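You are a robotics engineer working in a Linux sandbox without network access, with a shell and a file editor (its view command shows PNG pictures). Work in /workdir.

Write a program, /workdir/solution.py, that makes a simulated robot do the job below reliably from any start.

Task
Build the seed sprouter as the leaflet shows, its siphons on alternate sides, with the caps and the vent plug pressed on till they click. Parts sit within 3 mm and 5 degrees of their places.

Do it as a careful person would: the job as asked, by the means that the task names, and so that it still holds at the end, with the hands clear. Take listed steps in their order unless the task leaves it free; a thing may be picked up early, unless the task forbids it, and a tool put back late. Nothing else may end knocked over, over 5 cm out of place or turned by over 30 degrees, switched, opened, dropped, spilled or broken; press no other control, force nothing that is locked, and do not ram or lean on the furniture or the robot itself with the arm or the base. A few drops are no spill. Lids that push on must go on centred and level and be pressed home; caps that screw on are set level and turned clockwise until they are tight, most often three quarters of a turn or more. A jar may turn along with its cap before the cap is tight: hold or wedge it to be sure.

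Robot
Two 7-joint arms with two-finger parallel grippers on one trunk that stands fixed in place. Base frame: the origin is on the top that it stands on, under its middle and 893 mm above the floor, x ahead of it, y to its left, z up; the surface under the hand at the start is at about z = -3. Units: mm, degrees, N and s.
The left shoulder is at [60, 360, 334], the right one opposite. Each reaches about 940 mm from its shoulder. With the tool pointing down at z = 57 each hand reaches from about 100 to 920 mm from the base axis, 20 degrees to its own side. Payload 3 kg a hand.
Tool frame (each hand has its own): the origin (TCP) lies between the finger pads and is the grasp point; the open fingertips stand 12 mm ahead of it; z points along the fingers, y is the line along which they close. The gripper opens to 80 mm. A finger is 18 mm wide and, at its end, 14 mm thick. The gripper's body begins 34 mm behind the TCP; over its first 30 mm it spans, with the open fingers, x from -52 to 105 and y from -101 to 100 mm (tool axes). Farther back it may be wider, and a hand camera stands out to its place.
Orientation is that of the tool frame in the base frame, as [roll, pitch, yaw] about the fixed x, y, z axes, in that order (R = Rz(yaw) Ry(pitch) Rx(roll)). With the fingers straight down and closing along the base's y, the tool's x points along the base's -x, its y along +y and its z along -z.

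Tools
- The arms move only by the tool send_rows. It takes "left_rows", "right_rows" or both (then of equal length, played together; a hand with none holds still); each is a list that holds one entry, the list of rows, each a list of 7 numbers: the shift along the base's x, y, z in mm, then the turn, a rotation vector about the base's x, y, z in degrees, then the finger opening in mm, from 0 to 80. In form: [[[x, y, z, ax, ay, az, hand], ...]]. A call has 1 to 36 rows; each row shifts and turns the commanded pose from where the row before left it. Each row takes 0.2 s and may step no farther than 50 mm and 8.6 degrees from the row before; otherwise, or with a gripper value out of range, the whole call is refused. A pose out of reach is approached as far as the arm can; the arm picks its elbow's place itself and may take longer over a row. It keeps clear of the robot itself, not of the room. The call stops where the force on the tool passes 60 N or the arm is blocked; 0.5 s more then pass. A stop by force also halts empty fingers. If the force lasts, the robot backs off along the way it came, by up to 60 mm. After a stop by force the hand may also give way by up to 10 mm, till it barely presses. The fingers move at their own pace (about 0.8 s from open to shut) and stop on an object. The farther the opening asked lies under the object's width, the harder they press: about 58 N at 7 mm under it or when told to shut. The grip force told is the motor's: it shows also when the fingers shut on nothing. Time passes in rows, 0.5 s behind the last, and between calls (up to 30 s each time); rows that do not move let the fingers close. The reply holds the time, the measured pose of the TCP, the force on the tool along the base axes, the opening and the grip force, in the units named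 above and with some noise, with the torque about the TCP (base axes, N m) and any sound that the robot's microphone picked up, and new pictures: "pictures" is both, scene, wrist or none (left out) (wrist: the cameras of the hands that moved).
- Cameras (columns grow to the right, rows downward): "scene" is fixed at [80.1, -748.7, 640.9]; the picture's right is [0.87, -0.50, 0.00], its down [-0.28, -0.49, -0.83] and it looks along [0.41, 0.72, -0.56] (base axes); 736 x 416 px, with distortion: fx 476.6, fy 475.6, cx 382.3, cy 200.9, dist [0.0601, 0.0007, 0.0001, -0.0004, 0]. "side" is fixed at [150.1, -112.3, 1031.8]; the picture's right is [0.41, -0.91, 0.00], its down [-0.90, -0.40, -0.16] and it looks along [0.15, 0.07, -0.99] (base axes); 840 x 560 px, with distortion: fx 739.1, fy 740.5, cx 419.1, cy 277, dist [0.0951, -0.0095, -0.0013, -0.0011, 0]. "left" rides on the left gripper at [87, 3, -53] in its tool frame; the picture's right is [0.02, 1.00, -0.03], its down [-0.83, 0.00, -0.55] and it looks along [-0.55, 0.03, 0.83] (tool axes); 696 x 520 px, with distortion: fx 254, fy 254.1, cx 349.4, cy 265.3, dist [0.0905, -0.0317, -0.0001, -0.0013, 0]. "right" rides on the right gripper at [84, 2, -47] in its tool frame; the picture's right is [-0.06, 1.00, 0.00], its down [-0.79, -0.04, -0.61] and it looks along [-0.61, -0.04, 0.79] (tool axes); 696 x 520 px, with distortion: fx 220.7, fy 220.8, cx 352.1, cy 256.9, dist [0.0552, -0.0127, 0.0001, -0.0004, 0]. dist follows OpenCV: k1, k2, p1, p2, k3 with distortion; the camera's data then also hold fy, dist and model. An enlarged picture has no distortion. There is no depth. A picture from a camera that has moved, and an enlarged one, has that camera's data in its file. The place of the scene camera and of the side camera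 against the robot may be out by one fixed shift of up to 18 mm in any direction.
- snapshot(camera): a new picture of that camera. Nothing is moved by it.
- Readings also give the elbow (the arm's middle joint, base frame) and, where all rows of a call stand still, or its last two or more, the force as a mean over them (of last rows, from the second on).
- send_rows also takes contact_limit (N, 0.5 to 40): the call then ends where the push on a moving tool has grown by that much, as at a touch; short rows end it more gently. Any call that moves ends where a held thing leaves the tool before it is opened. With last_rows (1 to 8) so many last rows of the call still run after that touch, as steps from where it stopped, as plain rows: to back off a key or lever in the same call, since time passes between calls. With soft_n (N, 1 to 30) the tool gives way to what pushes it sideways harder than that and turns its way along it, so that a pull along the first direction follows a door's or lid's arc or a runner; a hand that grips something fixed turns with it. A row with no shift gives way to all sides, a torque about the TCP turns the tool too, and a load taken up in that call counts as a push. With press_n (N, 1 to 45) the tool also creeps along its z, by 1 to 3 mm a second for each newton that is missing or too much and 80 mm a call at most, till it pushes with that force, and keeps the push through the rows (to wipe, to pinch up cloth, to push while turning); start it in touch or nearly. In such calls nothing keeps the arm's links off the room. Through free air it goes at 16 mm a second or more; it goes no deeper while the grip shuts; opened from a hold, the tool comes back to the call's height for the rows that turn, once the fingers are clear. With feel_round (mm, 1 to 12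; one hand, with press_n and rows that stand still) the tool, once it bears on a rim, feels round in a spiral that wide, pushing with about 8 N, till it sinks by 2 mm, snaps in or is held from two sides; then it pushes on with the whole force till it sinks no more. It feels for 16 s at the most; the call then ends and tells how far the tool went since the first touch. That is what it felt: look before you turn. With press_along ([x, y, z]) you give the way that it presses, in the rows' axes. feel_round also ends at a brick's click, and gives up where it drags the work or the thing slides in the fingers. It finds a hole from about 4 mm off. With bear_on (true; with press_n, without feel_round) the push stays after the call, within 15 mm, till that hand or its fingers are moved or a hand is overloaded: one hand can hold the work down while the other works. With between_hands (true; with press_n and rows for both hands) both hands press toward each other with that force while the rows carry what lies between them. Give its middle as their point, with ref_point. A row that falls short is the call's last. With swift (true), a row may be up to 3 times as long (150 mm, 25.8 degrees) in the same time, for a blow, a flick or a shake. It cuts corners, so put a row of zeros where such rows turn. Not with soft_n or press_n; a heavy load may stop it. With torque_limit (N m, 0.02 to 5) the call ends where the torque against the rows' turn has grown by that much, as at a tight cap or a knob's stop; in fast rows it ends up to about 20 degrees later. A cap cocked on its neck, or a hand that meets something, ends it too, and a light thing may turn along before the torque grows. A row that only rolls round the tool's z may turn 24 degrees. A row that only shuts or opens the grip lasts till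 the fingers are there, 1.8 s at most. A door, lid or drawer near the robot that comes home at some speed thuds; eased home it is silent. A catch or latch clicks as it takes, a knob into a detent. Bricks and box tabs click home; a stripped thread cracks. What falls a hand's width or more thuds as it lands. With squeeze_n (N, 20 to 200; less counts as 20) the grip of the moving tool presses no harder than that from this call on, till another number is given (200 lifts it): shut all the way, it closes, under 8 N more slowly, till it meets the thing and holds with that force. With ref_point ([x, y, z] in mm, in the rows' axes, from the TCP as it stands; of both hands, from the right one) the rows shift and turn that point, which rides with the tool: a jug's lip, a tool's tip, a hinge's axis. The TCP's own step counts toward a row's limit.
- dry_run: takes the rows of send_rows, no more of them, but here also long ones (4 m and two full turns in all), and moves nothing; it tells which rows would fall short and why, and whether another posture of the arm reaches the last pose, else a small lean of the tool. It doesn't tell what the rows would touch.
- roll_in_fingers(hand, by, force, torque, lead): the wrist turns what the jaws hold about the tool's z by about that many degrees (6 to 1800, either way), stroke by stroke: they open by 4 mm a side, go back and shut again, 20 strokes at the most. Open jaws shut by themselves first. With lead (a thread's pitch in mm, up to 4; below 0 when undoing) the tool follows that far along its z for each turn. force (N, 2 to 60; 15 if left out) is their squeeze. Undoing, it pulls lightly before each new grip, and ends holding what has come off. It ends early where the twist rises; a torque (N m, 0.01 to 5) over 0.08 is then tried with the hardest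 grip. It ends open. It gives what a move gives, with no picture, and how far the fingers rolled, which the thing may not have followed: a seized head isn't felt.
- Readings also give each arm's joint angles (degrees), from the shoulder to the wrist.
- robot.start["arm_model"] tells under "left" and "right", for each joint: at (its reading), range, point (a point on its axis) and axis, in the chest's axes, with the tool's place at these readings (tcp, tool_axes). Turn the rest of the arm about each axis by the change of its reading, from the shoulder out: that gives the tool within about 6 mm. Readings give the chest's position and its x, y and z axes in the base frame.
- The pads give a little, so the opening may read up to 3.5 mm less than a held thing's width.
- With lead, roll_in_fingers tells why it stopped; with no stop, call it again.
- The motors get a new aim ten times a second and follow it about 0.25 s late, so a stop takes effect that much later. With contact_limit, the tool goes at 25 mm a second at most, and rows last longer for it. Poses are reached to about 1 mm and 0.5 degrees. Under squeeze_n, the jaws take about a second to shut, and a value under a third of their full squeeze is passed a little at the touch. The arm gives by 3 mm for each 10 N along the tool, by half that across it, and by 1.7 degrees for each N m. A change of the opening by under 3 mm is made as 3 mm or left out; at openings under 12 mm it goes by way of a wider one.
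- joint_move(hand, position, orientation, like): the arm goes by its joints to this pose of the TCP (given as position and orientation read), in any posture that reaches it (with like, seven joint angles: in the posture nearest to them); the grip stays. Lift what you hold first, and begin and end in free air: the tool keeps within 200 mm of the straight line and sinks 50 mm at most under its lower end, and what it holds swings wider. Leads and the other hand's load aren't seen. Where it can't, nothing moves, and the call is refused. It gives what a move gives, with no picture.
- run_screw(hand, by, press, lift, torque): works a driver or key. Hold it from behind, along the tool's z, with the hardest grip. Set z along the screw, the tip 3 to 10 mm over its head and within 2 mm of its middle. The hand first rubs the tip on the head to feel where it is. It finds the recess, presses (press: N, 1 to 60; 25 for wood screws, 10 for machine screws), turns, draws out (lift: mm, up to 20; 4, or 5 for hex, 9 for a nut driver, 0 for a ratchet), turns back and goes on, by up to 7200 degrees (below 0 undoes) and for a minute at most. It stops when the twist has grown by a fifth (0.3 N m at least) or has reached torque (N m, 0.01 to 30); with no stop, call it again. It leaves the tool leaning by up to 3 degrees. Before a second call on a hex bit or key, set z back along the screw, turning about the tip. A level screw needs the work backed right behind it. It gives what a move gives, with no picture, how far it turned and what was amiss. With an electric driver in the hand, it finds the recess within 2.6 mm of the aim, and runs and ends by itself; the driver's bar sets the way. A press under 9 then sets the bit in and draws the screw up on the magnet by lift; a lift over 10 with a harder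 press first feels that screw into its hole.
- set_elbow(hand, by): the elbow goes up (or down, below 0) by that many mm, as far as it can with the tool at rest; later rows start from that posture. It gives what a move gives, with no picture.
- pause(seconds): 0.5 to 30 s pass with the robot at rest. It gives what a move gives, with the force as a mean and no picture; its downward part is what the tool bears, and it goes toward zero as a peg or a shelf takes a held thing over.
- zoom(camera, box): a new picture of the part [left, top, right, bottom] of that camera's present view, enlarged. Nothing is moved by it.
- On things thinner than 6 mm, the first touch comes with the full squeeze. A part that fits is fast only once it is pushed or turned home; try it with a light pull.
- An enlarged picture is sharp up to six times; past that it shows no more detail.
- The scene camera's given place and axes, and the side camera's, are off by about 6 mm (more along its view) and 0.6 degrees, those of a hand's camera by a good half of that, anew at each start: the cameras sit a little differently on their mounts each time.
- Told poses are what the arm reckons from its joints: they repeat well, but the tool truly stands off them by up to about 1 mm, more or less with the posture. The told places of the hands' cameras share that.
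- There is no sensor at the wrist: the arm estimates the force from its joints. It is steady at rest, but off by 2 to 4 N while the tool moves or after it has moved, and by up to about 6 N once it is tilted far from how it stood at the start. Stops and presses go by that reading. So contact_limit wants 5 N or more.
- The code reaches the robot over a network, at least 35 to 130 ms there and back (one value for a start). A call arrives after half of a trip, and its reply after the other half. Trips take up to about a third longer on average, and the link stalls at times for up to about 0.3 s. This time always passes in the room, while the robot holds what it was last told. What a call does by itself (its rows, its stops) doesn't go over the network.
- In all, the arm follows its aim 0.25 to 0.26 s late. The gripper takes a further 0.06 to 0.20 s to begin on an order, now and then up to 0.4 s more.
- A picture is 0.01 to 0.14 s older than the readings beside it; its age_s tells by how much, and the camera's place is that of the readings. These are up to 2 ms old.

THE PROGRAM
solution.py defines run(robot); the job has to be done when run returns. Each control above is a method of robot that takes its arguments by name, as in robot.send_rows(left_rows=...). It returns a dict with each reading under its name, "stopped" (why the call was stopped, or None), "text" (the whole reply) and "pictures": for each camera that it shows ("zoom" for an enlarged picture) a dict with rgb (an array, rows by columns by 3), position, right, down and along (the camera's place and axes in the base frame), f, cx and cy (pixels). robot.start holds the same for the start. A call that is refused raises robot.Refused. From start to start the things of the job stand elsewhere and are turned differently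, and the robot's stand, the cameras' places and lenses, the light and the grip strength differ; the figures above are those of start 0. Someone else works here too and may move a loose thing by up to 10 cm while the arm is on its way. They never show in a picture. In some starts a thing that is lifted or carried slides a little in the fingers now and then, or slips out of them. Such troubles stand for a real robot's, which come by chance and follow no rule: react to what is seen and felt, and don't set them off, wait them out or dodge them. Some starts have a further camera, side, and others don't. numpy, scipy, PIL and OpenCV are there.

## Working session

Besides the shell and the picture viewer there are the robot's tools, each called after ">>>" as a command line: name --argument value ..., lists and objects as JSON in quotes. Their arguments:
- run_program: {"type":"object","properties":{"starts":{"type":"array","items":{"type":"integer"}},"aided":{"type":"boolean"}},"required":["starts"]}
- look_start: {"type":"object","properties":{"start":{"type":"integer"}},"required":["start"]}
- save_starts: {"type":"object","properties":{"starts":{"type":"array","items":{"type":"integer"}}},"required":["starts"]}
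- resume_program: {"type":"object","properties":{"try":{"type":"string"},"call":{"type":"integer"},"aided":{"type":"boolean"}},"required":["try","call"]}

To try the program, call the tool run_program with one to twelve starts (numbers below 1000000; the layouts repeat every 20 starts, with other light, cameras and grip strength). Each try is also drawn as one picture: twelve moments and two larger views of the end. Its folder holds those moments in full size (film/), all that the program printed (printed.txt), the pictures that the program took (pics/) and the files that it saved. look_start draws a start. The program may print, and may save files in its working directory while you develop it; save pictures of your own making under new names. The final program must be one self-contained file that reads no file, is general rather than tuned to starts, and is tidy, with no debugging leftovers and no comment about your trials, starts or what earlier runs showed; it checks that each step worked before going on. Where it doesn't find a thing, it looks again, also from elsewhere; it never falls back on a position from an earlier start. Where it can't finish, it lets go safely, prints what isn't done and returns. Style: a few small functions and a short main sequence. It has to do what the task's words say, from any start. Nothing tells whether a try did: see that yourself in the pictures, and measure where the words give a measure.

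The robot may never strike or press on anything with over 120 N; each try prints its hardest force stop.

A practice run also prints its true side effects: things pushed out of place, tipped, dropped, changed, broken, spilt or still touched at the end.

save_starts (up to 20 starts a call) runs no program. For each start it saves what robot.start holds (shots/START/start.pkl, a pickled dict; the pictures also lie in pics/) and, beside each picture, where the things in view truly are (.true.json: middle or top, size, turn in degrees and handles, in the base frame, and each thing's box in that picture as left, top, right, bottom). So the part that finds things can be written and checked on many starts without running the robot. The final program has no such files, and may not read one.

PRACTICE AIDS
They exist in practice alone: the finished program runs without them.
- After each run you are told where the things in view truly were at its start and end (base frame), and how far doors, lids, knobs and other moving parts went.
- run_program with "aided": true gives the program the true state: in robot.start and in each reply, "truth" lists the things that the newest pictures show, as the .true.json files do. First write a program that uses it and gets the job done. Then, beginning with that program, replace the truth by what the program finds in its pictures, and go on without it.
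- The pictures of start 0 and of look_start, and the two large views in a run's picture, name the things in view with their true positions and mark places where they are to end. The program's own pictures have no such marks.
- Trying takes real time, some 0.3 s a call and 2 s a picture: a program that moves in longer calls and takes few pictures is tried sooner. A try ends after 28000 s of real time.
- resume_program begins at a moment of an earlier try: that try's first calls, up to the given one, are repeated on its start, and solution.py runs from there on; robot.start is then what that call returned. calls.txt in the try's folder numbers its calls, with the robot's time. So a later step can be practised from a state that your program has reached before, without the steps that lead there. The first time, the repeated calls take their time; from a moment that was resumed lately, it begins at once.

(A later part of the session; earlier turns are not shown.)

View /tmp/o.png

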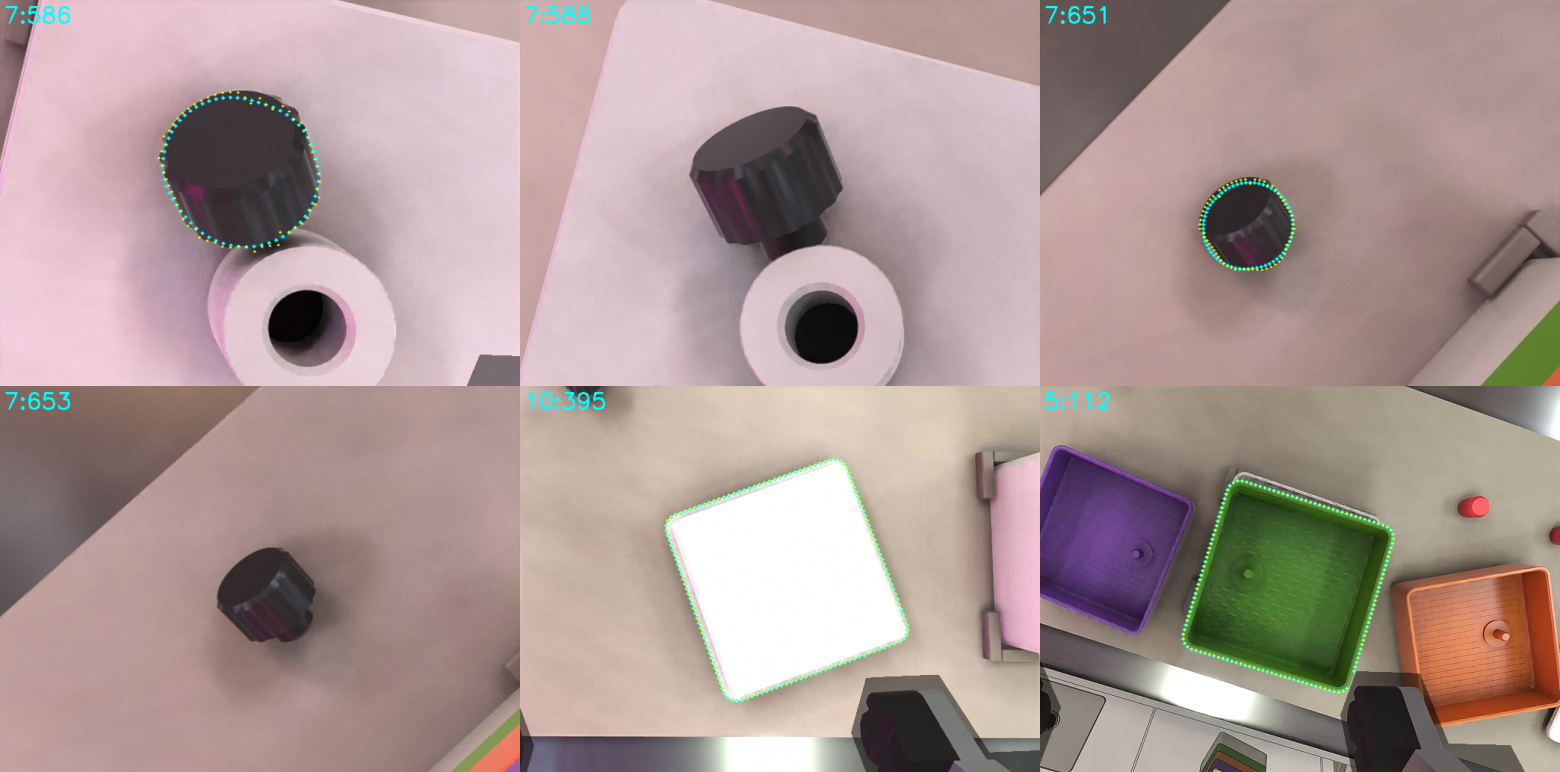

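```bash
cd /workdir && wc -l src/* && cat src/1_parts.py src/2_vision.py
```

```text
  124 src/1_parts.py
  228 src/2_vision.py
  136 src/3_arm.py
   55 src/4_plan.py
  361 src/5_job.py
  103 src/9_dev.py
 1007 total
"""Build the seed sprouter: three tiers with their siphon caps, then the lid and its vent plug.

Lengths are in mm, angles in degrees. A pose is a 4 x 4 matrix in the base frame. A part's frame
lies in the middle of its foot, z up; a tier's x points to its siphon. A hand's frame is the tool's,
turned over: z runs up the wrist, the fingers close along y and the camera stands at -x.
"""
import itertools
from contextlib import suppress
from dataclasses import dataclass, replace

import cv2
import numpy as np
from scipy.ndimage import maximum_filter1d
from scipy.optimize import least_squares
from scipy.spatial.transform import Rotation


class Trouble(Exception):
    """A step did not turn out as it should."""


# ---------------------------------------------------------------- poses

def frame(x=0.0, y=0.0, z=0.0, yaw=0.0, pitch=0.0, roll=0.0):
    pose = np.eye(4)
    pose[:3, :3] = Rotation.from_euler("ZYX", [yaw, pitch, roll], degrees=True).as_matrix()
    pose[:3, 3] = x, y, z
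    return pose


def coords(pose):
    """The six numbers from which frame() makes this pose."""
    return np.r_[pose[:3, 3], Rotation.from_matrix(pose[:3, :3]).as_euler("ZYX", degrees=True)]


def apply(pose, points):
    return np.asarray(points, float) @ pose[:3, :3].T + pose[:3, 3]


def raised(pose, height, up=(0, 0, 1)):
    return frame(*np.multiply(height, up)) @ pose


def unit(vectors):
    return vectors / np.linalg.norm(vectors, axis=-1, keepdims=True)


def lattice(*axes):
    return np.stack(np.meshgrid(*axes, indexing="ij"), -1)


inverse = np.linalg.inv


# ---------------------------------------------------------------- the kit

@dataclass(eq=False)
class Part:
    """A part's widest body is a prism with rounded corners; all its sizes go with scale."""
    name: str
    tint: tuple     # weights on L, a, b under which it stands out
    width: float
    corner: float
    low: float      # the body's lower and upper edge, and the whole part's height
    high: float
    top: float
    bevel: float = 0.0
    pose: np.ndarray = None
    scale: float = 1.0
    stance: int = 0     # a cap or plug may be pitched within its frame: 90 on its side, 180 on its head
    support: float = 0.0    # how well the pictures bear out the pose, from 0 to 1

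    @property
    def round(self):
        return 2 * self.corner >= self.width

    def at(self, points):
        return apply(self.pose, self.scale * np.asarray(points, float))

    def outline(self):
        """Points round the body, seen from above, and their outward normals."""
        flat = self.width / 2 - self.corner
        arc = np.exp(0.5j * np.pi * np.arange(0.5, 16, 1 if self.round else 5) / 16)
        side = self.width / 2 + 1j * np.arange(-flat + 1, flat, 3)
        turns = 1j ** np.arange(4)[:, None]
        points = (turns * np.r_[side, flat * (1 + 1j) + self.corner * arc]).ravel()
        normals = (turns * np.r_[np.ones(len(side)), arc]).ravel()
        return [np.c_[v.real, v.imag, 0 * v.real] for v in (points, normals)]

    def rings(self):
        """The outline at the foot, at the body's lower and upper edge and on its bevel."""
        points, normals = self.outline()
        upper = points + [0, 0, self.high]
        return np.array([points, points + [0, 0, self.low], upper, upper + self.bevel * ([0, 0, 1] - normals)])

    def resting(self, stance):
        """The pose within its frame in which it touches the ground, pitched by so much."""
        pose = frame(pitch=stance) @ frame(z=-(self.low + self.top) / 2)
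        return raised(pose, -apply(pose, self.rings())[..., 2].min())

    def body(self):
        return apply(self.resting(self.stance), self.rings()[1:]).reshape(-1, 3)

    def hull(self):
        return self.at(apply(self.resting(self.stance), self.rings()).reshape(-1, 3)[::3])

    def distance(self, other):
        return np.linalg.norm((self.pose - other.pose)[:3, 3])

    def overlaps(self, other):
        return np.linalg.norm((self.pose - other.pose)[:2, 3]) < (self.width + other.width) / 2.2


DISH = Part("dish", (1, 0, 0), 110, 8, 0, 49.3, 50, bevel=0.7)
LID = Part("lid", (1, 0, 0), 110, 8, 7, 10, 26)
CAP = Part("cap", (0, 0.95, 0.3), 17, 8.5, 0, 16, 18, bevel=2)
PLUG = Part("plug", (-1, 0, 0), 23.5, 11.75, 9, 21.5, 22.5, bevel=1)
TIERS = [Part(colour + " tier", tint, 110, 8, 7, 36.3, 37, bevel=0.7) for colour, tint in
         (("green", (0, -1, 0.2)), ("orange", (0, 0.65, 0.75)), ("purple", (0, 0.35, -0.95)))]
WALL, KNOB = 3.0, 28.0
SIPHON_OFFSET, SIPHON_RADIUS, SIPHON_FOOT, SIPHON_TOP = 26.0, 3.6, 10.0, 20.0
BOARD = np.array([[-385, -175], [385, 125]])    # about the dish: x to the right, y away from the robot

LEAFLET = np.array([[-330, 60], [360, 290]])    # where its panels may lie, in the plane of the sheet

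# ---------------------------------------------------------------- pictures

class View:
    """A picture, with the camera's told pose corrected by the error of its mount."""

    def __init__(self, picture, mount):
        told = frame(*picture["position"])
        axes = np.c_[picture["right"], picture["down"], picture["along"]]
        told[:3, :3] = Rotation.from_matrix(axes).as_matrix()
        self.pose = told @ mount
        self.eye = self.pose[:3, 3]
        self.focal = np.array([picture["f"], picture.get("fy", picture["f"])])
        self.centre = np.array([picture["cx"], picture["cy"]]) - 0.5
        self.dist = np.asarray(picture.get("dist", np.zeros(5)), float)
        self.lab = cv2.cvtColor(np.float32(picture["rgb"]) / 255, cv2.COLOR_RGB2Lab)

    def project(self, points):
        x, y, z = np.moveaxis(apply(inverse(self.pose), points), -1, 0)
        z = np.maximum(z, 0.55 * np.hypot(x, y))
        x, y = x / z, y / z
        k1, k2, p1, p2, k3 = self.dist
        r = x * x + y * y
        gain = 1 + r * (k1 + r * (k2 + r * k3)) + 2 * (p1 * y + p2 * x)
        return np.stack([x * gain + p2 * r, y * gain + p1 * r], -1) * self.focal + self.centre

    def rays(self, pixels):
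        flat = ((pixels - self.centre) / self.focal)[:, None]
        flat = cv2.undistortPointsIter(flat, np.eye(3), self.dist, None, None, (3, 30, 1e-6))
        return unit(np.c_[flat[:, 0], np.ones(len(flat))])

    def sample(self, pixels):
        """The colours at an array of pixels; NaN where the picture shows nothing of use."""
        return cv2.remap(self.lab, np.float32(pixels), None, cv2.INTER_LINEAR, borderValue=[np.nan] * 3)

    def hide(self, points):
        cv2.fillConvexPoly(self.lab, cv2.convexHull(np.int32(self.project(points))), [np.nan] * 3)


def blur(image, sigma):
    """Gaussian blur that leaves out NaN."""
    known = np.isfinite(image)
    weight = cv2.GaussianBlur(np.float32(known), (0, 0), sigma)
    return cv2.GaussianBlur(np.float32(np.where(known, image, 0)), (0, 0), sigma) / (weight + 1e-6)


def matched_rays(views):
    """Features seen in two views: the views' numbers and the rays in each camera's frame."""
    sift = cv2.SIFT_create(2500, contrastThreshold=0.02, enable_precise_upscale=True)
    rays, marks, matches = [], [], []
    for view in views:
        spots, mark = sift.detectAndCompute(np.uint8(2.55 * view.lab[..., 0]), None)
        rays.append(view.rays(np.array([spot.pt for spot in spots])))
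        marks.append(np.sqrt(mark / mark.sum(1, keepdims=True)))
    for i, j in itertools.combinations(range(len(views)), 2):
        for best, second in cv2.BFMatcher().knnMatch(marks[i], marks[j], k=2):
            a, b = rays[i][best.queryIdx], rays[j][best.trainIdx]
            if best.distance < 0.8 * second.distance and min(a[2], b[2]) > 0.6:
                matches.append((i, j, a, b))
    if len(matches) < 100:
        raise Trouble("the hand's camera shows too little to be calibrated")
    return [np.array(column) for column in zip(*matches)]


def mount_error(views):
    """The correction of a hand camera's pose that makes the rays to each feature meet."""
    i, j, ray_i, ray_j = matched_rays(views)
    spread = np.r_[[3] * 3 + [0.4] * 3, ([0.15] * 3 + [0.025] * 3) * len(views)]

    def misses(x):
        poses = np.array([v.pose @ frame(*x[:6] + own) for v, own in zip(views, x[6:].reshape(-1, 6))])
        a, b = (np.einsum("nij,nj->ni", poses[k, :3, :3], ray) for k, ray in ((i, ray_i), (j, ray_j)))
        base = poses[j, :3, 3] - poses[i, :3, 3]
        across = np.c_[np.cross(base, a), np.cross(base, b)]
        return views[0].focal[0] * np.sum(unit(across)[:, :3] * b, 1)

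    x = 0 * spread
    for limit in (8, 4, 2, 1, 0.8, 0.7):
        weight = np.maximum(0, 1 - (misses(x) / limit) ** 2) * 2.6 / limit
        x = least_squares(lambda x: np.r_[weight * misses(x), x / spread], x).x
    return frame(*x[:6])


# ---------------------------------------------------------------- finding and measuring parts

def candidates(view, kind, ground, region, count):
    """The likeliest poses of a part that stands in a region of the ground frame's plane."""
    step = 1 if kind.round else 2
    white = kind.tint[0] > 0
    height = kind.high if white else (kind.low + kind.high) / 2
    spots = lattice(*(np.arange(a, b, step) for a, b in np.transpose(region)), [height])[:, :, 0]
    image = view.sample(view.project(apply(ground, spots))) @ np.float32(kind.tint)
    sigma = 0.9 if white else 1.8
    slopes = np.array(np.gradient(blur(image, sigma))) * 2.5 * sigma * np.isfinite(image)
    slopes /= np.hypot(*slopes) + (3 if white else 12)
    points, normals = kind.outline()
    half, yaws, scores = int(0.75 * kind.width / step), range(0, 1 if kind.round else 90, 3), []
    for yaw in yaws:
        cells = np.int32(np.round(apply(frame(yaw=yaw), points)[:, :2] * kind.scale / step)) + half
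        kernels = np.zeros((2, 2 * half + 1, 2 * half + 1), np.float32)
        for kernel, normal in zip(kernels, apply(frame(yaw=yaw), normals).T):
            np.add.at(kernel, tuple(cells.T), -normal / len(cells))
        scores.append(sum(cv2.filter2D(s, -1, k, borderType=cv2.BORDER_CONSTANT) for s, k in zip(slopes, kernels)))
    score, turn, found = np.max(scores, 0), np.argmax(scores, 0), []
    while len(found) < count and score.max() > 0.35:
        cell = np.unravel_index(score.argmax(), score.shape)
        found.append(replace(kind, pose=ground @ frame(*spots[cell][:2], yaw=yaws[turn[cell]]), support=score[cell]))
        score[np.linalg.norm(spots - spots[cell], axis=-1) < 0.7 * kind.width] = 0
    return found


def silhouette(view, part, reach):
    """Points on the part's silhouette (part frame), their outward directions in the picture,
    the pixels within reach where its tint falls off most, and by how much it does."""
    body = part.body()
    corners = body[cv2.convexHull(np.float32(view.project(part.at(body))), returnPoints=False)[:, 0]]
    sights = unit(corners - apply(inverse(part.pose), view.eye))
    way = np.cumsum(np.linalg.norm(np.cross(corners - np.roll(corners, 1, 0), sights), axis=1))
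    spots = np.linspace(0, way[-1], 64 if part.round else 144, endpoint=False)
    points = np.transpose([np.interp(spots, way, axis, period=way[-1]) for axis in corners.T])
    pixels = view.project(part.at(points))
    outward = unit((np.roll(pixels, -1, 0) - np.roll(pixels, 1, 0))[:, ::-1] * [1, -1])
    per_mm = view.focal[0] / np.linalg.norm(part.pose[:3, 3] - view.eye)
    gap = int(np.clip(0.6 * per_mm, 3, 6))
    offsets = np.arange(-int(reach * per_mm) - gap, int(reach * per_mm) + gap + 0.1, 0.5)
    lines = view.sample(pixels[:, None] + offsets[:, None] * outward[:, None]) @ np.float32(part.tint)
    ramp = np.sin(np.linspace(np.pi, -np.pi, 2 * gap + 3))[1:-1]
    falls = np.lib.stride_tricks.sliding_window_view(lines, len(ramp), 1) @ (ramp / ramp[:gap].sum())
    seen = np.isfinite(falls[:, falls.shape[1] // 2])
    falls = np.nan_to_num(falls)
    edges = pixels + offsets[gap + falls.argmax(1), None] * outward
    return points[seen], outward[seen] / per_mm, edges[seen], falls.max(1)[seen]


def fit(part, views, spread, reach):
    """Move a part onto its silhouette in the views; spread tells how far its x, y, z, yaw, pitch,
    roll and scale may be out."""
    spread = np.maximum(spread, 1e-4)

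    def moved(x):
        return replace(part, pose=part.pose @ frame(*(x * spread)[:6]), scale=part.scale + x[6] * spread[6])

    def misses(x):
        return np.concatenate([np.sum((view.project(moved(x).at(points)) - edges) * outward, 1)
                               for view, (points, outward, edges, _) in zip(views, found)])

    x = np.zeros(7)
    tolerance = 0.9 if part.round else max(1, np.linalg.norm(views[0].eye - part.pose[:3, 3]) / 200)
    for limit in np.geomspace(reach, 1.4 * tolerance, 5):
        found = [silhouette(view, moved(x), limit) for view in views]
        clear = np.concatenate([f[3] for f in found]) > (2.5 if part.tint[0] else 6)
        if clear.sum() < 12:
            return replace(part, support=0.0)
        for width in (limit, limit / 2, limit / 3):
            weight = clear / (1 + (misses(x) / width) ** 2) / limit
            x = least_squares(lambda x: np.r_[weight * misses(x), x / 2], x, method="lm", xtol=1e-3).x
    return replace(moved(x), support=np.mean(clear * 0.5 ** (misses(x) / tolerance) ** 2))



def best(parts):
    return max(parts, key=lambda part: part.support)


def lightness(view, part, x, z, radius):
    """The picture's lightness over a level disc on the part, by angle and radius."""
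    disc = np.exp(1j * np.linspace(0, 2 * np.pi, 40))[:, None] * np.arange(0, radius, 0.4) + x
    return view.sample(view.project(part.at(np.stack([disc.real, disc.imag, 0 * disc.real + z], -1))))[..., 0]


def stances(part):
    """The ways in which a part may have come to lie where it is."""
    if part.round:
        return [part] + [replace(part, pose=part.pose @ frame(yaw=yaw), stance=90) for yaw in range(0, 360, 30)]
    leans = [frame(yaw=yaw) @ frame(pitch=25) @ frame(yaw=-yaw) for yaw in range(0, 360, 45)]
    return [replace(part, pose=part.pose @ lean) for lean in [frame(), *leans]]


def fit_fallen(guess, views):
    """The pose that suits the views best, of a part that may lie any way and at any height."""
    spread = np.array([5, 5, 10, 15, 0, 0, 0] if guess.round else [15, 15, 15, 15, 15, 15, 0])
    fits = stances(guess)
    for reach in (8, 4) if guess.round else (25, 12, 5):
        fits = [fit(part, views, spread, reach) for part in fits]
    part = best(fits)
    if part.round and not part.stance:
        face = lightness(views[0], part, 0, part.top, part.width / 2 - 3)
        log("FACE", np.nanmean(face, 0), np.ptp(np.nanmean(face, 0)))
        if np.ptp(np.nanmean(face, 0)) > 4:
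            part = fit(replace(part, pose=raised(part.pose, part.low), stance=180), views, spread, 4)
    log("STANCES", np.array([p.support for p in fits]))
    return part


def siphon_ahead(part, view):
    """A tier, turned by quarters so that its x points to the siphon; any other part as it is."""
    if "tier" not in part.name:
        return part
    turns = [replace(part, pose=part.pose @ frame(yaw=yaw)) for yaw in range(0, 360, 90)]
    marks = [np.nanmean(np.diff(blur(lightness(view, t, SIPHON_OFFSET, SIPHON_FOOT, 12), 1.5)) ** 2) for t in turns]
    log("siphon", np.array(marks) / max(marks))
    return turns[np.nanargmax(marks)]


def tier_order(view, sheet):
    """The tiers in the leaflet's order, and whether the lowest has its siphon on the right.

    Each tier fills two panels in turn. The second is centred on the siphon, so the tier
    reaches out to the other side."""
    spots = lattice(*(np.arange(a, b, 3) for a, b in LEAFLET.T), [0])[:, :, 0]
    page = view.sample(view.project(apply(sheet, spots)))
    page = blur(page - np.nanmedian(page[80:-80], (0, 1)), 2.5)

    def tint(tier, panel, aside=0):
        row, column = divmod(panel, 4)
        likeness = page @ tier.tint - abs(page @ np.cross(tier.tint, [0.5, 0, 0]))
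        return np.roll(np.maximum(likeness, 0), (-34 * column - aside, 30 * row), (0, 1))

    def match(order):
        return np.prod([tint(order[n // 2], n + 1) for n in range(6)], 0) ** (1 / 6)

    order = max(itertools.permutations(TIERS), key=lambda order: match(order).max())
    if match(order).max() < 8:
        return None
    leans = [(tint(tier, 2 * n + 2, -11) - tint(tier, 2 * n + 2, 11)).flat[match(order).argmax()]
             for n, tier in enumerate(order)]
    log("READ", [t.name for t in order], np.sort([match(o).max() for o in itertools.permutations(TIERS)])[-2:], np.array(leans))
    return order, leans[0] + leans[2] > 2 * leans[1]
```

```bash
cd /workdir && cat src/3_arm.py src/4_plan.py
```

```text
# ---------------------------------------------------------------- the arms

TOOL_TO_HAND = frame(pitch=180)
BODY = np.array([[[-26, -102, 34], [26, 102, 100]], [[26, -20, 46], [52, 20, 100]],
                 [[-108, -24, 44], [-70, 24, 90]], [[-48, -48, 100], [48, 48, 260]]])
FINGERTIP = 12.0
HOVER = 60.0        # the hand's height over a part before it takes it and after it lets go
EYE_TO_HAND = frame(88, 0, -51)
LOOK_DOWN = 35.0    # the hand's pitch at which its camera looks straight down


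def finger_boxes(opening):
    finger = np.array([[[-9, 0, -FINGERTIP], [9, 14, 7]], [[-11, 0, 7], [11, 26, 45]]]) + [0, opening / 2, 0]
    return np.r_[finger, finger * [1, -1, 1]]


def box_points(boxes, counts):
    return np.concatenate([lattice(*map(np.linspace, low, high, counts)).reshape(-1, 3) for low, high in boxes])


def hand_points(opening):
    return np.r_[BODY_POINTS, box_points(finger_boxes(opening), (2, 2, 2))]


BODY_POINTS = box_points(BODY, (3, 7, 3))


class Arm:
    def __init__(self, robot, name, side):
        self.robot, self.name, self.side = robot, name, side
        self.shoulder, self.home = np.array([60, 360 * side, 334.0]), frame(470, 470 * side, 400)
        self.mount, self.opening, self.clicks = np.eye(4), 80.0, 0
        self.note(robot.start)
        self.aim = self.pose
        self.lens = self.look()
        self.lens_hand = self.pose

    def note(self, reply):
        roll, pitch, yaw = reply[self.name + "_orientation"]
        self.pose = frame(*reply[self.name + "_position"], yaw, pitch, roll) @ TOOL_TO_HAND
        self.width = reply[self.name + "_grip_width"]
        self.force = np.array(reply[self.name + "_force"])
        self.clicks += any(word in str(reply.get("heard")) for word in ("snap", "click"))

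    @property
    def holding(self):
        return self.opening == 0 and self.width > 1.5

    def twist(self, pose):
        """How far the wrist is turned from the middle of its range."""
        heading = complex(*pose[:2, 0]) / complex(*pose[:2, 3] - self.shoulder[:2])
        return np.angle(heading * (1 + 1j * self.side), deg=True)

    def wrist(self, pose):
        """About where the wrist joint is."""
        return apply(pose, [*88 * unit(apply(inverse(pose), self.shoulder)[:2]), 207])

    def between(self, start, end, step=42.0, turn=8.0, pivot=np.eye(4)):
        """Poses after start up to end: the pivot goes straight, the wrist turns the way it can."""
        a, b = coords(start @ pivot), coords(end @ pivot)
        b[3] += 360 * np.round((self.twist(end) - self.twist(start) - b[3] + a[3]) / 360)
        swing = np.linalg.norm(b[3:] - a[3:])
        count = max(1, int(np.ceil(max(np.linalg.norm(b[:3] - a[:3]) / step, swing / turn))))
        return [frame(*c) @ inverse(pivot) for c in np.linspace(a, b, count + 1)[1:]]

    def through(self, stations, **pace):
        return [pose for leg in zip([self.aim, *stations], stations) for pose in self.between(*leg, **pace)]

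    def rows(self, poses):
        rows = [[*(b - a)[:3, 3], *Rotation.from_matrix(b[:3, :3] @ a[:3, :3].T).as_rotvec(degrees=True),
                 self.opening] for a, b in zip([self.aim, *poses], poses)]
        return {self.name + "_rows": [np.array(rows).tolist()]}

    def send(self, poses, **options):
        reply = self.robot.send_rows(**self.rows(poses), **options)
        self.note(reply)
        self.aim = self.pose if reply["stopped"] or "press_n" in options else poses[-1]
        return reply["stopped"]

    def move(self, *stations, **pace):
        poses = self.through(stations, **pace) + [stations[-1]]
        for first in range(0, len(poses), 36):
            stopped = self.send(poses[first:first + 36])
            if stopped or np.abs(coords(inverse(self.aim) @ self.pose)).max() > 5:
                self.aim = self.pose
                raise Trouble(f"the {self.name} arm {stopped or 'fell short'}")

    def lower(self, target, beyond=0, up=(0, 0, 1)):
        """Come down on a pose, and so far beyond it; tells whether something pushed back."""
        self.move(raised(target, 45, up), raised(target, 30, up), step=10)
        lag = frame(*(self.aim - self.pose)[:3, 3])
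        return self.send(self.through([raised(lag @ target, -beyond)], step=5), contact_limit=12)

    def grip(self, opening):
        if opening != self.opening:
            self.opening = opening
            self.send([self.aim] * 3)

    def release(self):
        if self.holding:
            self.grip(min(80, self.width + 11))
        self.move(raised(self.aim, HOVER), step=15)

    def give_up(self):
        """Put down what the fingers hold, right where they are, and rise clear."""
        if self.holding:
            self.send(self.through([raised(self.aim, -300)], step=10), contact_limit=10)
        if self.pose[2, 3] < 250:
            self.release()

    def reaches(self, poses):
        return "every row is in reach" in self.robot.dry_run(**self.rows(poses))["text"]

    def look(self, points=None):
        """A picture from the hand's camera; given points, enlarged on them, with the hand blanked out."""
        if points is None:
            return View(self.robot.snapshot(camera=self.name)["pictures"][self.name], self.mount)
        pixels = self.lens.project(apply(self.lens_hand @ inverse(self.pose), points))
        size = np.array(self.lens.lab.shape[1::-1])
        middle = (pixels.max(0) + pixels.min(0)) / 2
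        half = np.maximum(np.ptp(pixels, axis=0) / 2 + 20, size / 12)
        box = np.r_[np.clip(middle - half, 0, size * 5 / 6), np.clip(middle + half, size / 6, size)]
        reply = self.robot.zoom(camera=self.name, box=np.int32(box).tolist())
        view = View(reply["pictures"]["zoom"], self.mount)
        for solid in (*finger_boxes(self.width), BODY[0]):
            margin = np.sign(solid - solid.mean(0))
            view.hide(apply(self.pose, box_points([solid + margin], (2, 9, 2))))
        return view


    def measure_held(self, part, spread, reach):
        """The part between the fingers, in the hand's frame: as the camera shows it, if it shows it clearly."""
        views = [self.look(np.r_[part.hull(), part.hull() - [0, 0, reach]])]
        seen = best(fit(guess, views, spread, 4) for guess in (part, fit(part, views, spread, reach)))
        return replace(part, pose=inverse(self.pose) @ (seen if seen.support > 0.6 else part).pose)

# ---------------------------------------------------------------- planning

def box_distance(points, half, low, high):
    beyond = np.c_[abs(points[:, :2]) - half, np.maximum(low - points[:, 2], points[:, 2] - high)]
    return np.linalg.norm(np.maximum(beyond, 0), axis=1) + np.minimum(beyond.max(1), 0)


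def part_distance(part, points, hollow):
    points = apply(inverse(part.pose), points) / part.scale
    distance = box_distance(points, part.width / 2, 0, part.high)
    if hollow and part.high > 30:
        return np.maximum(distance, -box_distance(points, part.width / 2 - WALL, WALL, 1000))
    return np.minimum(distance, box_distance(points, min(14, part.width / 2), 0, part.top))


def grasps(part):
    """Hand poses in the part's frame that take it, and its width between the pads there."""
    if "tier" in part.name:
        wall = frame(0, (part.width - WALL) / 2 * part.scale, part.top * part.scale - 8)
        return [frame(yaw=side) @ wall @ frame(yaw=yaw) @ frame(-17, pitch=pitch)
                for side in range(0, 360, 90) for yaw in (0, 180) for pitch in (0, 15)], WALL
    shoulder, width = (part.high, KNOB) if part.name == "lid" else (0 if part.stance else part.low, part.width)
    holds = []
    for yaw, pitch in itertools.product(range(0, 360, 180 if part.stance else 20), (0, -15, 15, -28, 30, 42, 50, 54)):
        lean = np.radians(pitch)
        height = shoulder * part.scale + 3 + FINGERTIP * np.cos(lean) + 9 * abs(np.sin(lean))
        holds.append(frame(yaw=yaw) @ frame(5 * np.sin(lean) ** 3, 0, height, pitch=pitch))
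    return holds, width


def turned(part, goal):
    """The poses in which a part looks the same as at the goal."""
    step = 20 if part.round else 90 if part.name == "lid" else 360
    return [goal @ frame(yaw=yaw) for yaw in range(0, 360, step)]



def seat(kind, base, siphon_right):
    """Where a part belongs, in the frame of the one that bears it."""
    if kind.name == "cap":
        return frame(SIPHON_OFFSET * base.scale, 0, SIPHON_FOOT * base.scale)
    return frame(z=(base.top - kind.low) * base.scale, yaw=0 if base.name == "dish" and siphon_right else 180)


def ledges(top, kind):
    """The planes on which a fallen part may lie in or on the stack's top part, or lean against it."""
    if kind.round:
        return [raised(top.pose, SIPHON_FOOT)]
    return [top.pose @ frame(yaw=yaw) @ frame(top.width / 2, 0, top.high, pitch=lean)
            for yaw in range(0, 360, 90) for lean in (0, 20, 40, 60)]


def thinned(stations):
    return stations[:-2:len(stations) // 14 + 1] + stations[-2:]
```

```bash
cd /workdir && sed -n 1,330p src/5_job.py
```

```text
class Bench:
    """The two arms and what they know of the board: its frame, the stack and the loose parts."""

    def __init__(self, robot):
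        self.arms = [Arm(robot, "left", 1), Arm(robot, "right", -1)]
        self.mishaps = (Trouble, robot.Refused)
        self.board, self.scale = np.eye(4), 1.0
        self.stack, self.loose, self.tried = [], [], []

    @property
    def top(self):
        return [part for part in self.stack if not part.round][-1]

    # ---- keeping clear

    def clearance(self, points, hollow=False):
        """How near the points come to the stack, the loose parts, the leaflet or the board's ends."""
        x, y, z = apply(inverse(self.board), points).T
        leaflet = np.maximum(0.87 * (122 - y) + 0.5 * z, z - 265)
        ends = np.maximum(500 - abs(x), z - 240)
        return np.min([leaflet, ends, *(part_distance(part, points, hollow) for part in self.stack + self.loose)])

    def room(self, arm, pose, points):
        return min(self.clearance(apply(pose, points)), self.clearance([arm.wrist(pose)]) - 72)

    def lift(self, arm, pose, points, margin):
        """How much higher the hand has to be to have this margin round it."""
        return next((z for z in range(0, 300, 10) if self.room(arm, raised(pose, z), points) > margin), 300)

    def strain(self, arm, pose, fingers):
        """How awkward a hand pose is; infinite where the hand has no room or the arm no reach."""
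        stretch, twist = np.linalg.norm(arm.wrist(pose) - arm.shoulder), abs(arm.twist(pose))
        body = apply(pose, BODY_POINTS)
        if twist > 150 or not 170 < stretch < 712 or body[:, 2].min() < self.board[2, 3] + 4:
            return np.inf
        room = self.room(arm, pose, BODY_POINTS)
        posts = [np.linalg.norm(body[:, :2] - other.shoulder[:2], axis=1).min() - (0 if other is arm else 25)
                 for other in self.arms] + [np.linalg.norm(body[:, :2] - [25, 0], axis=1).min()]
        if room < 6 or self.clearance(apply(pose, fingers), hollow=True) < 2 or min(posts) < 85:
            return np.inf
        return (max(0, 240 - stretch, stretch - 680) + max(0, 115 - min(posts)) + max(0, twist - 125)
                + 2 * max(0, 25 - room) + 0.02 * (stretch + twist))

    def route(self, arm, start, end, held=None):
        """Stations from start to end, over whatever is in the way. A held part is kept low."""
        points = hand_points(arm.opening)
        way = [start, *arm.between(start, end, 28, 7.5, frame(*held.pose[:3, 3]) if held else frame())]
        if held:
            points = np.r_[points, held.hull()]
            way = [raised(pose, min(start[2, 3], end[2, 3]) - pose[2, 3]) for pose in way]
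        lifts = maximum_filter1d([self.lift(arm, pose, points, 15) for pose in way], 3)
        lifts = np.minimum(np.maximum.accumulate(lifts), np.maximum.accumulate(lifts[::-1])[::-1])
        return [*map(raised, way, lifts), end]

    def go(self, arm, end):
        for other in self.arms:
            if other is not arm:
                self.park(other)
        arm.move(*self.route(arm, arm.aim, end))

    def park(self, arm):
        if np.abs(arm.pose - arm.home).max() > 3:
            arm.move(*self.route(arm, arm.aim, frame(440, 300 * arm.side, 300)), arm.home)
            arm.note(arm.robot.joint_move(hand=arm.name, position=arm.home[:3, 3].tolist(),
                                          orientation=[180, 0, 180], like=[-15, -25, 0, 134, 0, 71, -15]))
            arm.aim = arm.pose

    # ---- looking

    def look_down(self, arm, eye, points):
        heading = np.angle(complex(*(eye - arm.shoulder)[:2]), deg=True) / 2
        pose = frame(*eye, heading, LOOK_DOWN) @ EYE_TO_HAND
        self.go(arm, raised(pose, self.lift(arm, pose, hand_points(80), 25)))
        arm.grip(80)
        return arm.look(points)

    def look_over(self, arm, region, height):
        corners = apply(self.board, lattice(*np.transpose(region), [20]).reshape(-1, 3))
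        return self.look_down(arm, apply(self.board, [*np.mean(region, 0) + [0, 15], height]), corners)

    def look_round(self, arm, part):
        """Two close views of a part, from opposite sides."""
        eyes = part.pose[:3, 3] + np.array([[-10, -55, 260], [40, 55, 260]]) * (0.75 if part.round else 1)
        return [self.look_down(arm, eye, replace(part, scale=1.3).hull()) for eye in eyes]

    def calibrate(self, arm):
        views = []
        for x, y, z, yaw, pitch in ((420, 280, 310, -45, -5), (400, 60, 300, 0, -10), (430, -20, 300, 45, 10),
                                    (430, 170, 300, -70, 10), (420, 50, 330, -170, 45),
                                    (400, -130, 330, -120, 60), (360, -40, 330, -90, LOOK_DOWN)):
            arm.move(frame(x, y * arm.side, z, yaw * arm.side, pitch))
            views.append(arm.look())
        arm.mount = arm.mount @ mount_error(views)

    def find_dish(self, arm):
        for aside in (0, 120, -120):
            region = [[180, aside - 280], [520, aside + 280]]
            view = self.look_over(arm, region, 420)
            for guess in candidates(view, DISH, frame(), region, 3):
                dish = fit(guess, self.look_round(arm, guess), [5, 5, 8, 3, 0, 0, 0.03], 5)
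                x, y, z, yaw = coords(dish.pose)[:4]
                if dish.support > 0.7 and abs(z) < 20:
                    return replace(dish, pose=frame(x, y, z, (yaw + 45) % 90 - 135))
        raise Trouble("the drip dish was not found")

    def prepare(self):
        """Calibrate the hands' cameras, find the dish, and make both cameras agree on its height."""
        for arm in self.arms:
            arm.move(raised(arm.aim, max(0, arm.home[2, 3] - arm.aim[2, 3])), arm.home)
        for arm in self.arms:
            self.calibrate(arm)
            self.stack = self.stack or [self.find_dish(arm)]
            arm.dish = self.inspect(arm, self.stack[0]).pose
            self.park(arm)
        self.board, self.scale = self.stack[0].pose, self.stack[0].scale
        self.board[2, 3] = np.mean([arm.dish[2, 3] for arm in self.arms])
        for arm in self.arms:
            arm.mount = arm.mount @ frame(z=(arm.dish - self.board)[2, 3])

    def read_leaflet(self):
        sheet = self.board @ frame(0, 142, -5, roll=60)
        for arm, aside in itertools.product(self.arms, (15, -70, 100)):
            self.go(arm, self.board @ frame(aside, 0, 380, 90, -10) @ EYE_TO_HAND)
            reading = tier_order(arm.look(apply(sheet, lattice(*LEAFLET.T, [0]).reshape(-1, 3))), sheet)
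            if reading:
                return reading
        raise Trouble("the leaflet could not be read")

    def survey(self, kinds, doubtful):
        """Find the loose parts. Those of the doubtful kind may have fallen and get a close look."""
        self.loose, missing = [], list(kinds)
        for arm in self.arms:
            region = np.sort(np.c_[[-40 * arm.side, -BOARD[1, 0] * arm.side], BOARD[:, 1]], axis=0)
            view = self.look_over(arm, region, 400)
            for kind in (*TIERS, CAP, LID, PLUG):
                for guess in candidates(view, replace(kind, scale=self.scale), self.board, region, 4):
                    if kind in missing and not any(map(guess.overlaps, self.loose + self.stack)):
                        close = arm.look(guess.hull())
                        part = fit(guess, [close], [5, 5, 0.5, 5, 0, 0, 0], 5)
                        if part.support > 0.7:
                            self.loose.append(siphon_ahead(part, close))
                            missing.remove(kind)
        for part in [p for p in self.loose if doubtful and p.name == doubtful.name]:
            self.loose.remove(part)
            part = self.examine(part)
            if part.support > 0.7:
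                self.loose.append(part)
            else:
                missing.append(doubtful)
        for kind in missing:
            self.loose = self.search(replace(kind, scale=self.scale)) + self.loose

    def search(self, kind):
        """Look from several places for one more part of a kind: round the board, on it or on other parts."""
        top, guesses, found = self.top, [], []
        for x in (-300, -100, 100, 300):
            region = [[x - 170, -290], [x + 170, 135]]
            view = self.look_over(self.arms[x > 0], region, 440)
            for ledge in ledges(top, kind):
                guesses += candidates(view, kind, ledge, np.outer([-1, 1], [50 + kind.width] * 2), 2)
            view.hide(np.r_[top.hull(), self.stack[0].hull()])
            for height in (0, 30):
                guesses += candidates(view, kind, raised(self.board, height), region, 4)
        known = [p for p in self.loose + self.stack if p.name == kind.name]
        guesses = [guess for guess in guesses if all(guess.distance(p) > 15 for p in known)]
        while guesses and len(found) < 5 and all(p.support < 0.85 for p in found):
            guess = best(guesses)
            guesses = [other for other in guesses if other.distance(guess) > 35]
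            found.append(self.examine(guess))
        return [best(found)] if found and best(found).support > 0.6 else []

    def examine(self, guess):
        arm = min(self.arms, key=lambda arm: abs(np.linalg.norm((guess.pose[:3, 3] - arm.shoulder)[:2]) - 420))
        views = self.look_round(arm, guess)
        return siphon_ahead(fit_fallen(guess, views), views[0])

    def inspect(self, arm, part):
        """Measure a part of the stack from straight above."""
        view = self.look_down(arm, part.at([0, 0, part.top + 180]), part.hull())
        return fit(part, [view], [3, 3, 3, 0, 0, 0, 0] if part.round else [3, 3, 3, 3, 2, 2, 0], 6)

    def confirm(self, arm, part):
        """Make sure that a part of the stack sits level in its place, and note just where."""
        seen = self.inspect(arm, part)
        log("RESULT", part.name, arm.name, coords(inverse(part.pose) @ seen.pose), seen.support)
        if seen.support < 0.6 or np.any(abs(coords(inverse(part.pose) @ seen.pose)) > [6, 6, 3, 4, 2, 2]):
            raise Trouble(f"the {part.name} does not sit in its place")
        part.pose = frame(*coords(seen.pose)[:4])

    # ---- planning

    def options(self, part, ends):
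        """Ways to bring a part to one of the end poses, the easiest untried first: arm, grasp and end."""
        holds, width = grasps(part)
        taking, leaving = (box_points(finger_boxes(width + gap), (4, 4, 3)) for gap in (14, 10))
        options = []
        for arm, hold in itertools.product(self.arms, holds):
            cost = self.strain(arm, part.pose @ hold, taking) + abs(coords(hold)[4])
            cost += 25 * sum(other is arm and np.allclose(hold, old) for other, old in self.tried)
            if np.isfinite(cost):
                costs = np.array([cost + self.strain(arm, end @ hold, leaving) for end in ends])
                options += [(costs[n], arm, hold, ends[n]) for n in costs.argsort()[:6:3] if np.isfinite(costs[n])]
        return [option[1:] for option in sorted(options, key=lambda option: option[0])[:40]]

    def plan(self, part, ends):
        """The first of these ways that is in reach all along, or None."""
        for arm, hold, end in self.options(part, ends):
            for either in self.arms:
                self.park(either)
            take, leave = part.pose @ hold, end @ hold
            there = self.route(arm, arm.aim, raised(take, HOVER, part.pose[:3, 2]))
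            onward = self.route(arm, raised(take, 20), raised(leave, 45), replace(part, pose=inverse(hold)))
            if arm.reaches([*thinned(there), take, *thinned(onward), leave]):
                log("PLAN", part.name, arm.name, coords(hold))
                self.tried.append((arm, hold))
                return arm, hold, end

    def free_places(self, part):
        """Poses on the board with room round the part."""
        spots = itertools.product(range(-240, 241, 40), (-115, -60, 0) if part.round else (-95, -40, 15))
        places = [self.board @ frame(*spot) for spot in spots]
        places = [place for place in places if self.clearance(replace(part, pose=place).hull()) > 10 + 30 * part.round]
        places.sort(key=lambda place: np.linalg.norm((place - part.pose)[:2, 3]))
        return [place @ frame(yaw=yaw) for place in places[:10] for yaw in range(0, 360, 45 if part.round else 90)]

    # ---- moving parts

    def take(self, arm, part, hold):
        """Look at the part from close by and grip it. Returns it in the hand's frame."""
        width, big = grasps(part)[1], not part.round
        self.go(arm, raised(part.pose @ hold, HOVER, part.pose[:3, 2]))
        arm.grip(80)
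        part = fit(part, [arm.look(part.hull())], [3, 3, 2 * big, 3 * (big or part.stance == 90), 0, 0, 0], 4)
        if part.support < 0.5:
            raise Trouble(f"the {part.name} is no longer where it was")
        arm.grip(width + 14)
        if arm.lower(part.pose @ hold, up=part.pose[:3, 2]):
            raise Trouble(f"the fingers met something on their way to the {part.name}")
        arm.grip(0)
        if abs(arm.width - width + 0.5) > 1 + width / 10:
            raise Trouble(f"the fingers missed the {part.name}")
        return arm.measure_held(part, [1, 1, 0.3, 2 * big, 0.3, 0.3, 0], 3)

    def set_down(self, arm, held, end):
        """Carry the held part to its end pose and let go of it there."""
        arm.move(raised(arm.aim, 20), step=8)
        arm.move(*self.route(arm, arm.aim, raised(end @ inverse(held.pose), 45), held))
        slide = ([0.3, 0.3, 4, 0, 0, 0, 0], 8) if held.round else ([2, 2, 8, 2, 3, 3, 0], 22)
        target = end @ inverse(arm.measure_held(replace(held, pose=arm.pose @ held.pose), *slide).pose)
        log("SLID", held.name, coords(inverse(target) @ end @ inverse(held.pose)), arm.width)
        arm.lower(target, beyond=8)
        log("GAP", held.name, coords(arm.pose) - coords(target), arm.clicks, arm.force)
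        if arm.holding and (arm.pose - target)[2, 3] > 5:
            arm.send([arm.aim] * 5, press_n=10, press_along=[0, 0, -1], feel_round=4)
            log("! FELT", held.name, coords(arm.pose) - coords(target), arm.clicks, arm.force)
        if (arm.pose - target)[2, 3] > 5:
            raise Trouble(f"the {held.name} does not go down into its place")
        arm.release()

    def carry(self, part, arm, hold, end):
        """Bring a part to its end pose; put it back if it won't go there."""
        self.park(arm)
        held = self.take(arm, part, hold)
        try:
            self.set_down(arm, held, end)
        except Trouble:
            if arm.holding:
                self.set_down(arm, held, part.pose)
            raise

    def press_home(self, arm, part):
        """Press on a cap or the plug with the shut fingertips, harder and harder, till it clicks."""
        fingers = box_points(finger_boxes(0), (4, 4, 3))
        tips = turned(part, raised(part.pose, part.top * part.scale + FINGERTIP))
        target = min(tips, key=lambda pose: self.strain(arm, pose, fingers))
        self.go(arm, raised(target, 45))
        arm.grip(0)
        arm.lower(target, beyond=8)
        touch = arm.pose
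        for _ in range(16):
            if not arm.clicks and arm.force[2] < 50:
                arm.send([frame(*(touch - arm.pose)[:2, 3] + 0.08 * arm.force[:2], -2) @ arm.aim])
        log("DRAG", (arm.pose - touch)[:3, 3], arm.force)
        log("PRESSED", coords(arm.pose) - coords(target), arm.clicks, arm.force)
        arm.release()

    def move_aside(self, part, ends):
        """Put a part down at a free place: turned towards upright, or so that it can go on from there."""
        places, way = self.free_places(part), None
        if part.stance:
            tilted = part.resting(part.stance - (80 if part.name == "plug" else 72))
            ends = [raised(place, 2) @ tilted @ inverse(part.resting(part.stance)) for place in places]
            way = self.plan(part, ends)
        handy = (place for place in places if self.options(replace(part, pose=place), ends))
        way = way or self.plan(part, list(itertools.islice(handy, 12)))
        if not way:
            raise Trouble(f"no arm can take the {part.name}")
        log("! ASIDE", part.name, part.stance, coords(inverse(self.board) @ part.pose).round(), coords(inverse(self.board) @ way[2]).round())
        self.carry(part, *way)

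    def mount(self, part, base, arm, hold, end):
        """Put a part on the one that bears it, see that it sits there, and press it home if it clicks on."""
        end, arm.clicks = inverse(base.pose) @ end, 0
        self.confirm(arm, base)
        centring = np.clip((arm.dish - base.pose)[:2, 3], -1, 1) * (0.3 if part.round else 1)
        log("DRIFT", (base.pose - arm.dish)[:2, 3])
        self.carry(part, arm, hold, frame(*centring) @ base.pose @ end)
        part = replace(part, pose=base.pose @ end)
        self.confirm(arm, part)
        for _ in range(2):
            if part.round and not arm.clicks:
                self.press_home(arm, part)
                self.confirm(arm, part)
        if part.round and not arm.clicks:
            raise Trouble(f"the {part.name} did not click")
        self.stack.append(part)

    def add(self, kinds, siphon_right):
        """Add the first of the parts that are left to the stack. Whatever goes wrong, look again."""
        base, self.tried = self.top, []
        for attempt in range(10):
            try:
                if attempt or not self.loose:
                    self.survey(kinds, doubtful=attempt and kinds[0])
                parts = [part for part in self.loose if part.name == kinds[0].name]
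                if not parts:
                    raise Trouble(f"the {kinds[0].name} was not found")
                part = max(parts, key=lambda part: (part.overlaps(base), part.stance))
```

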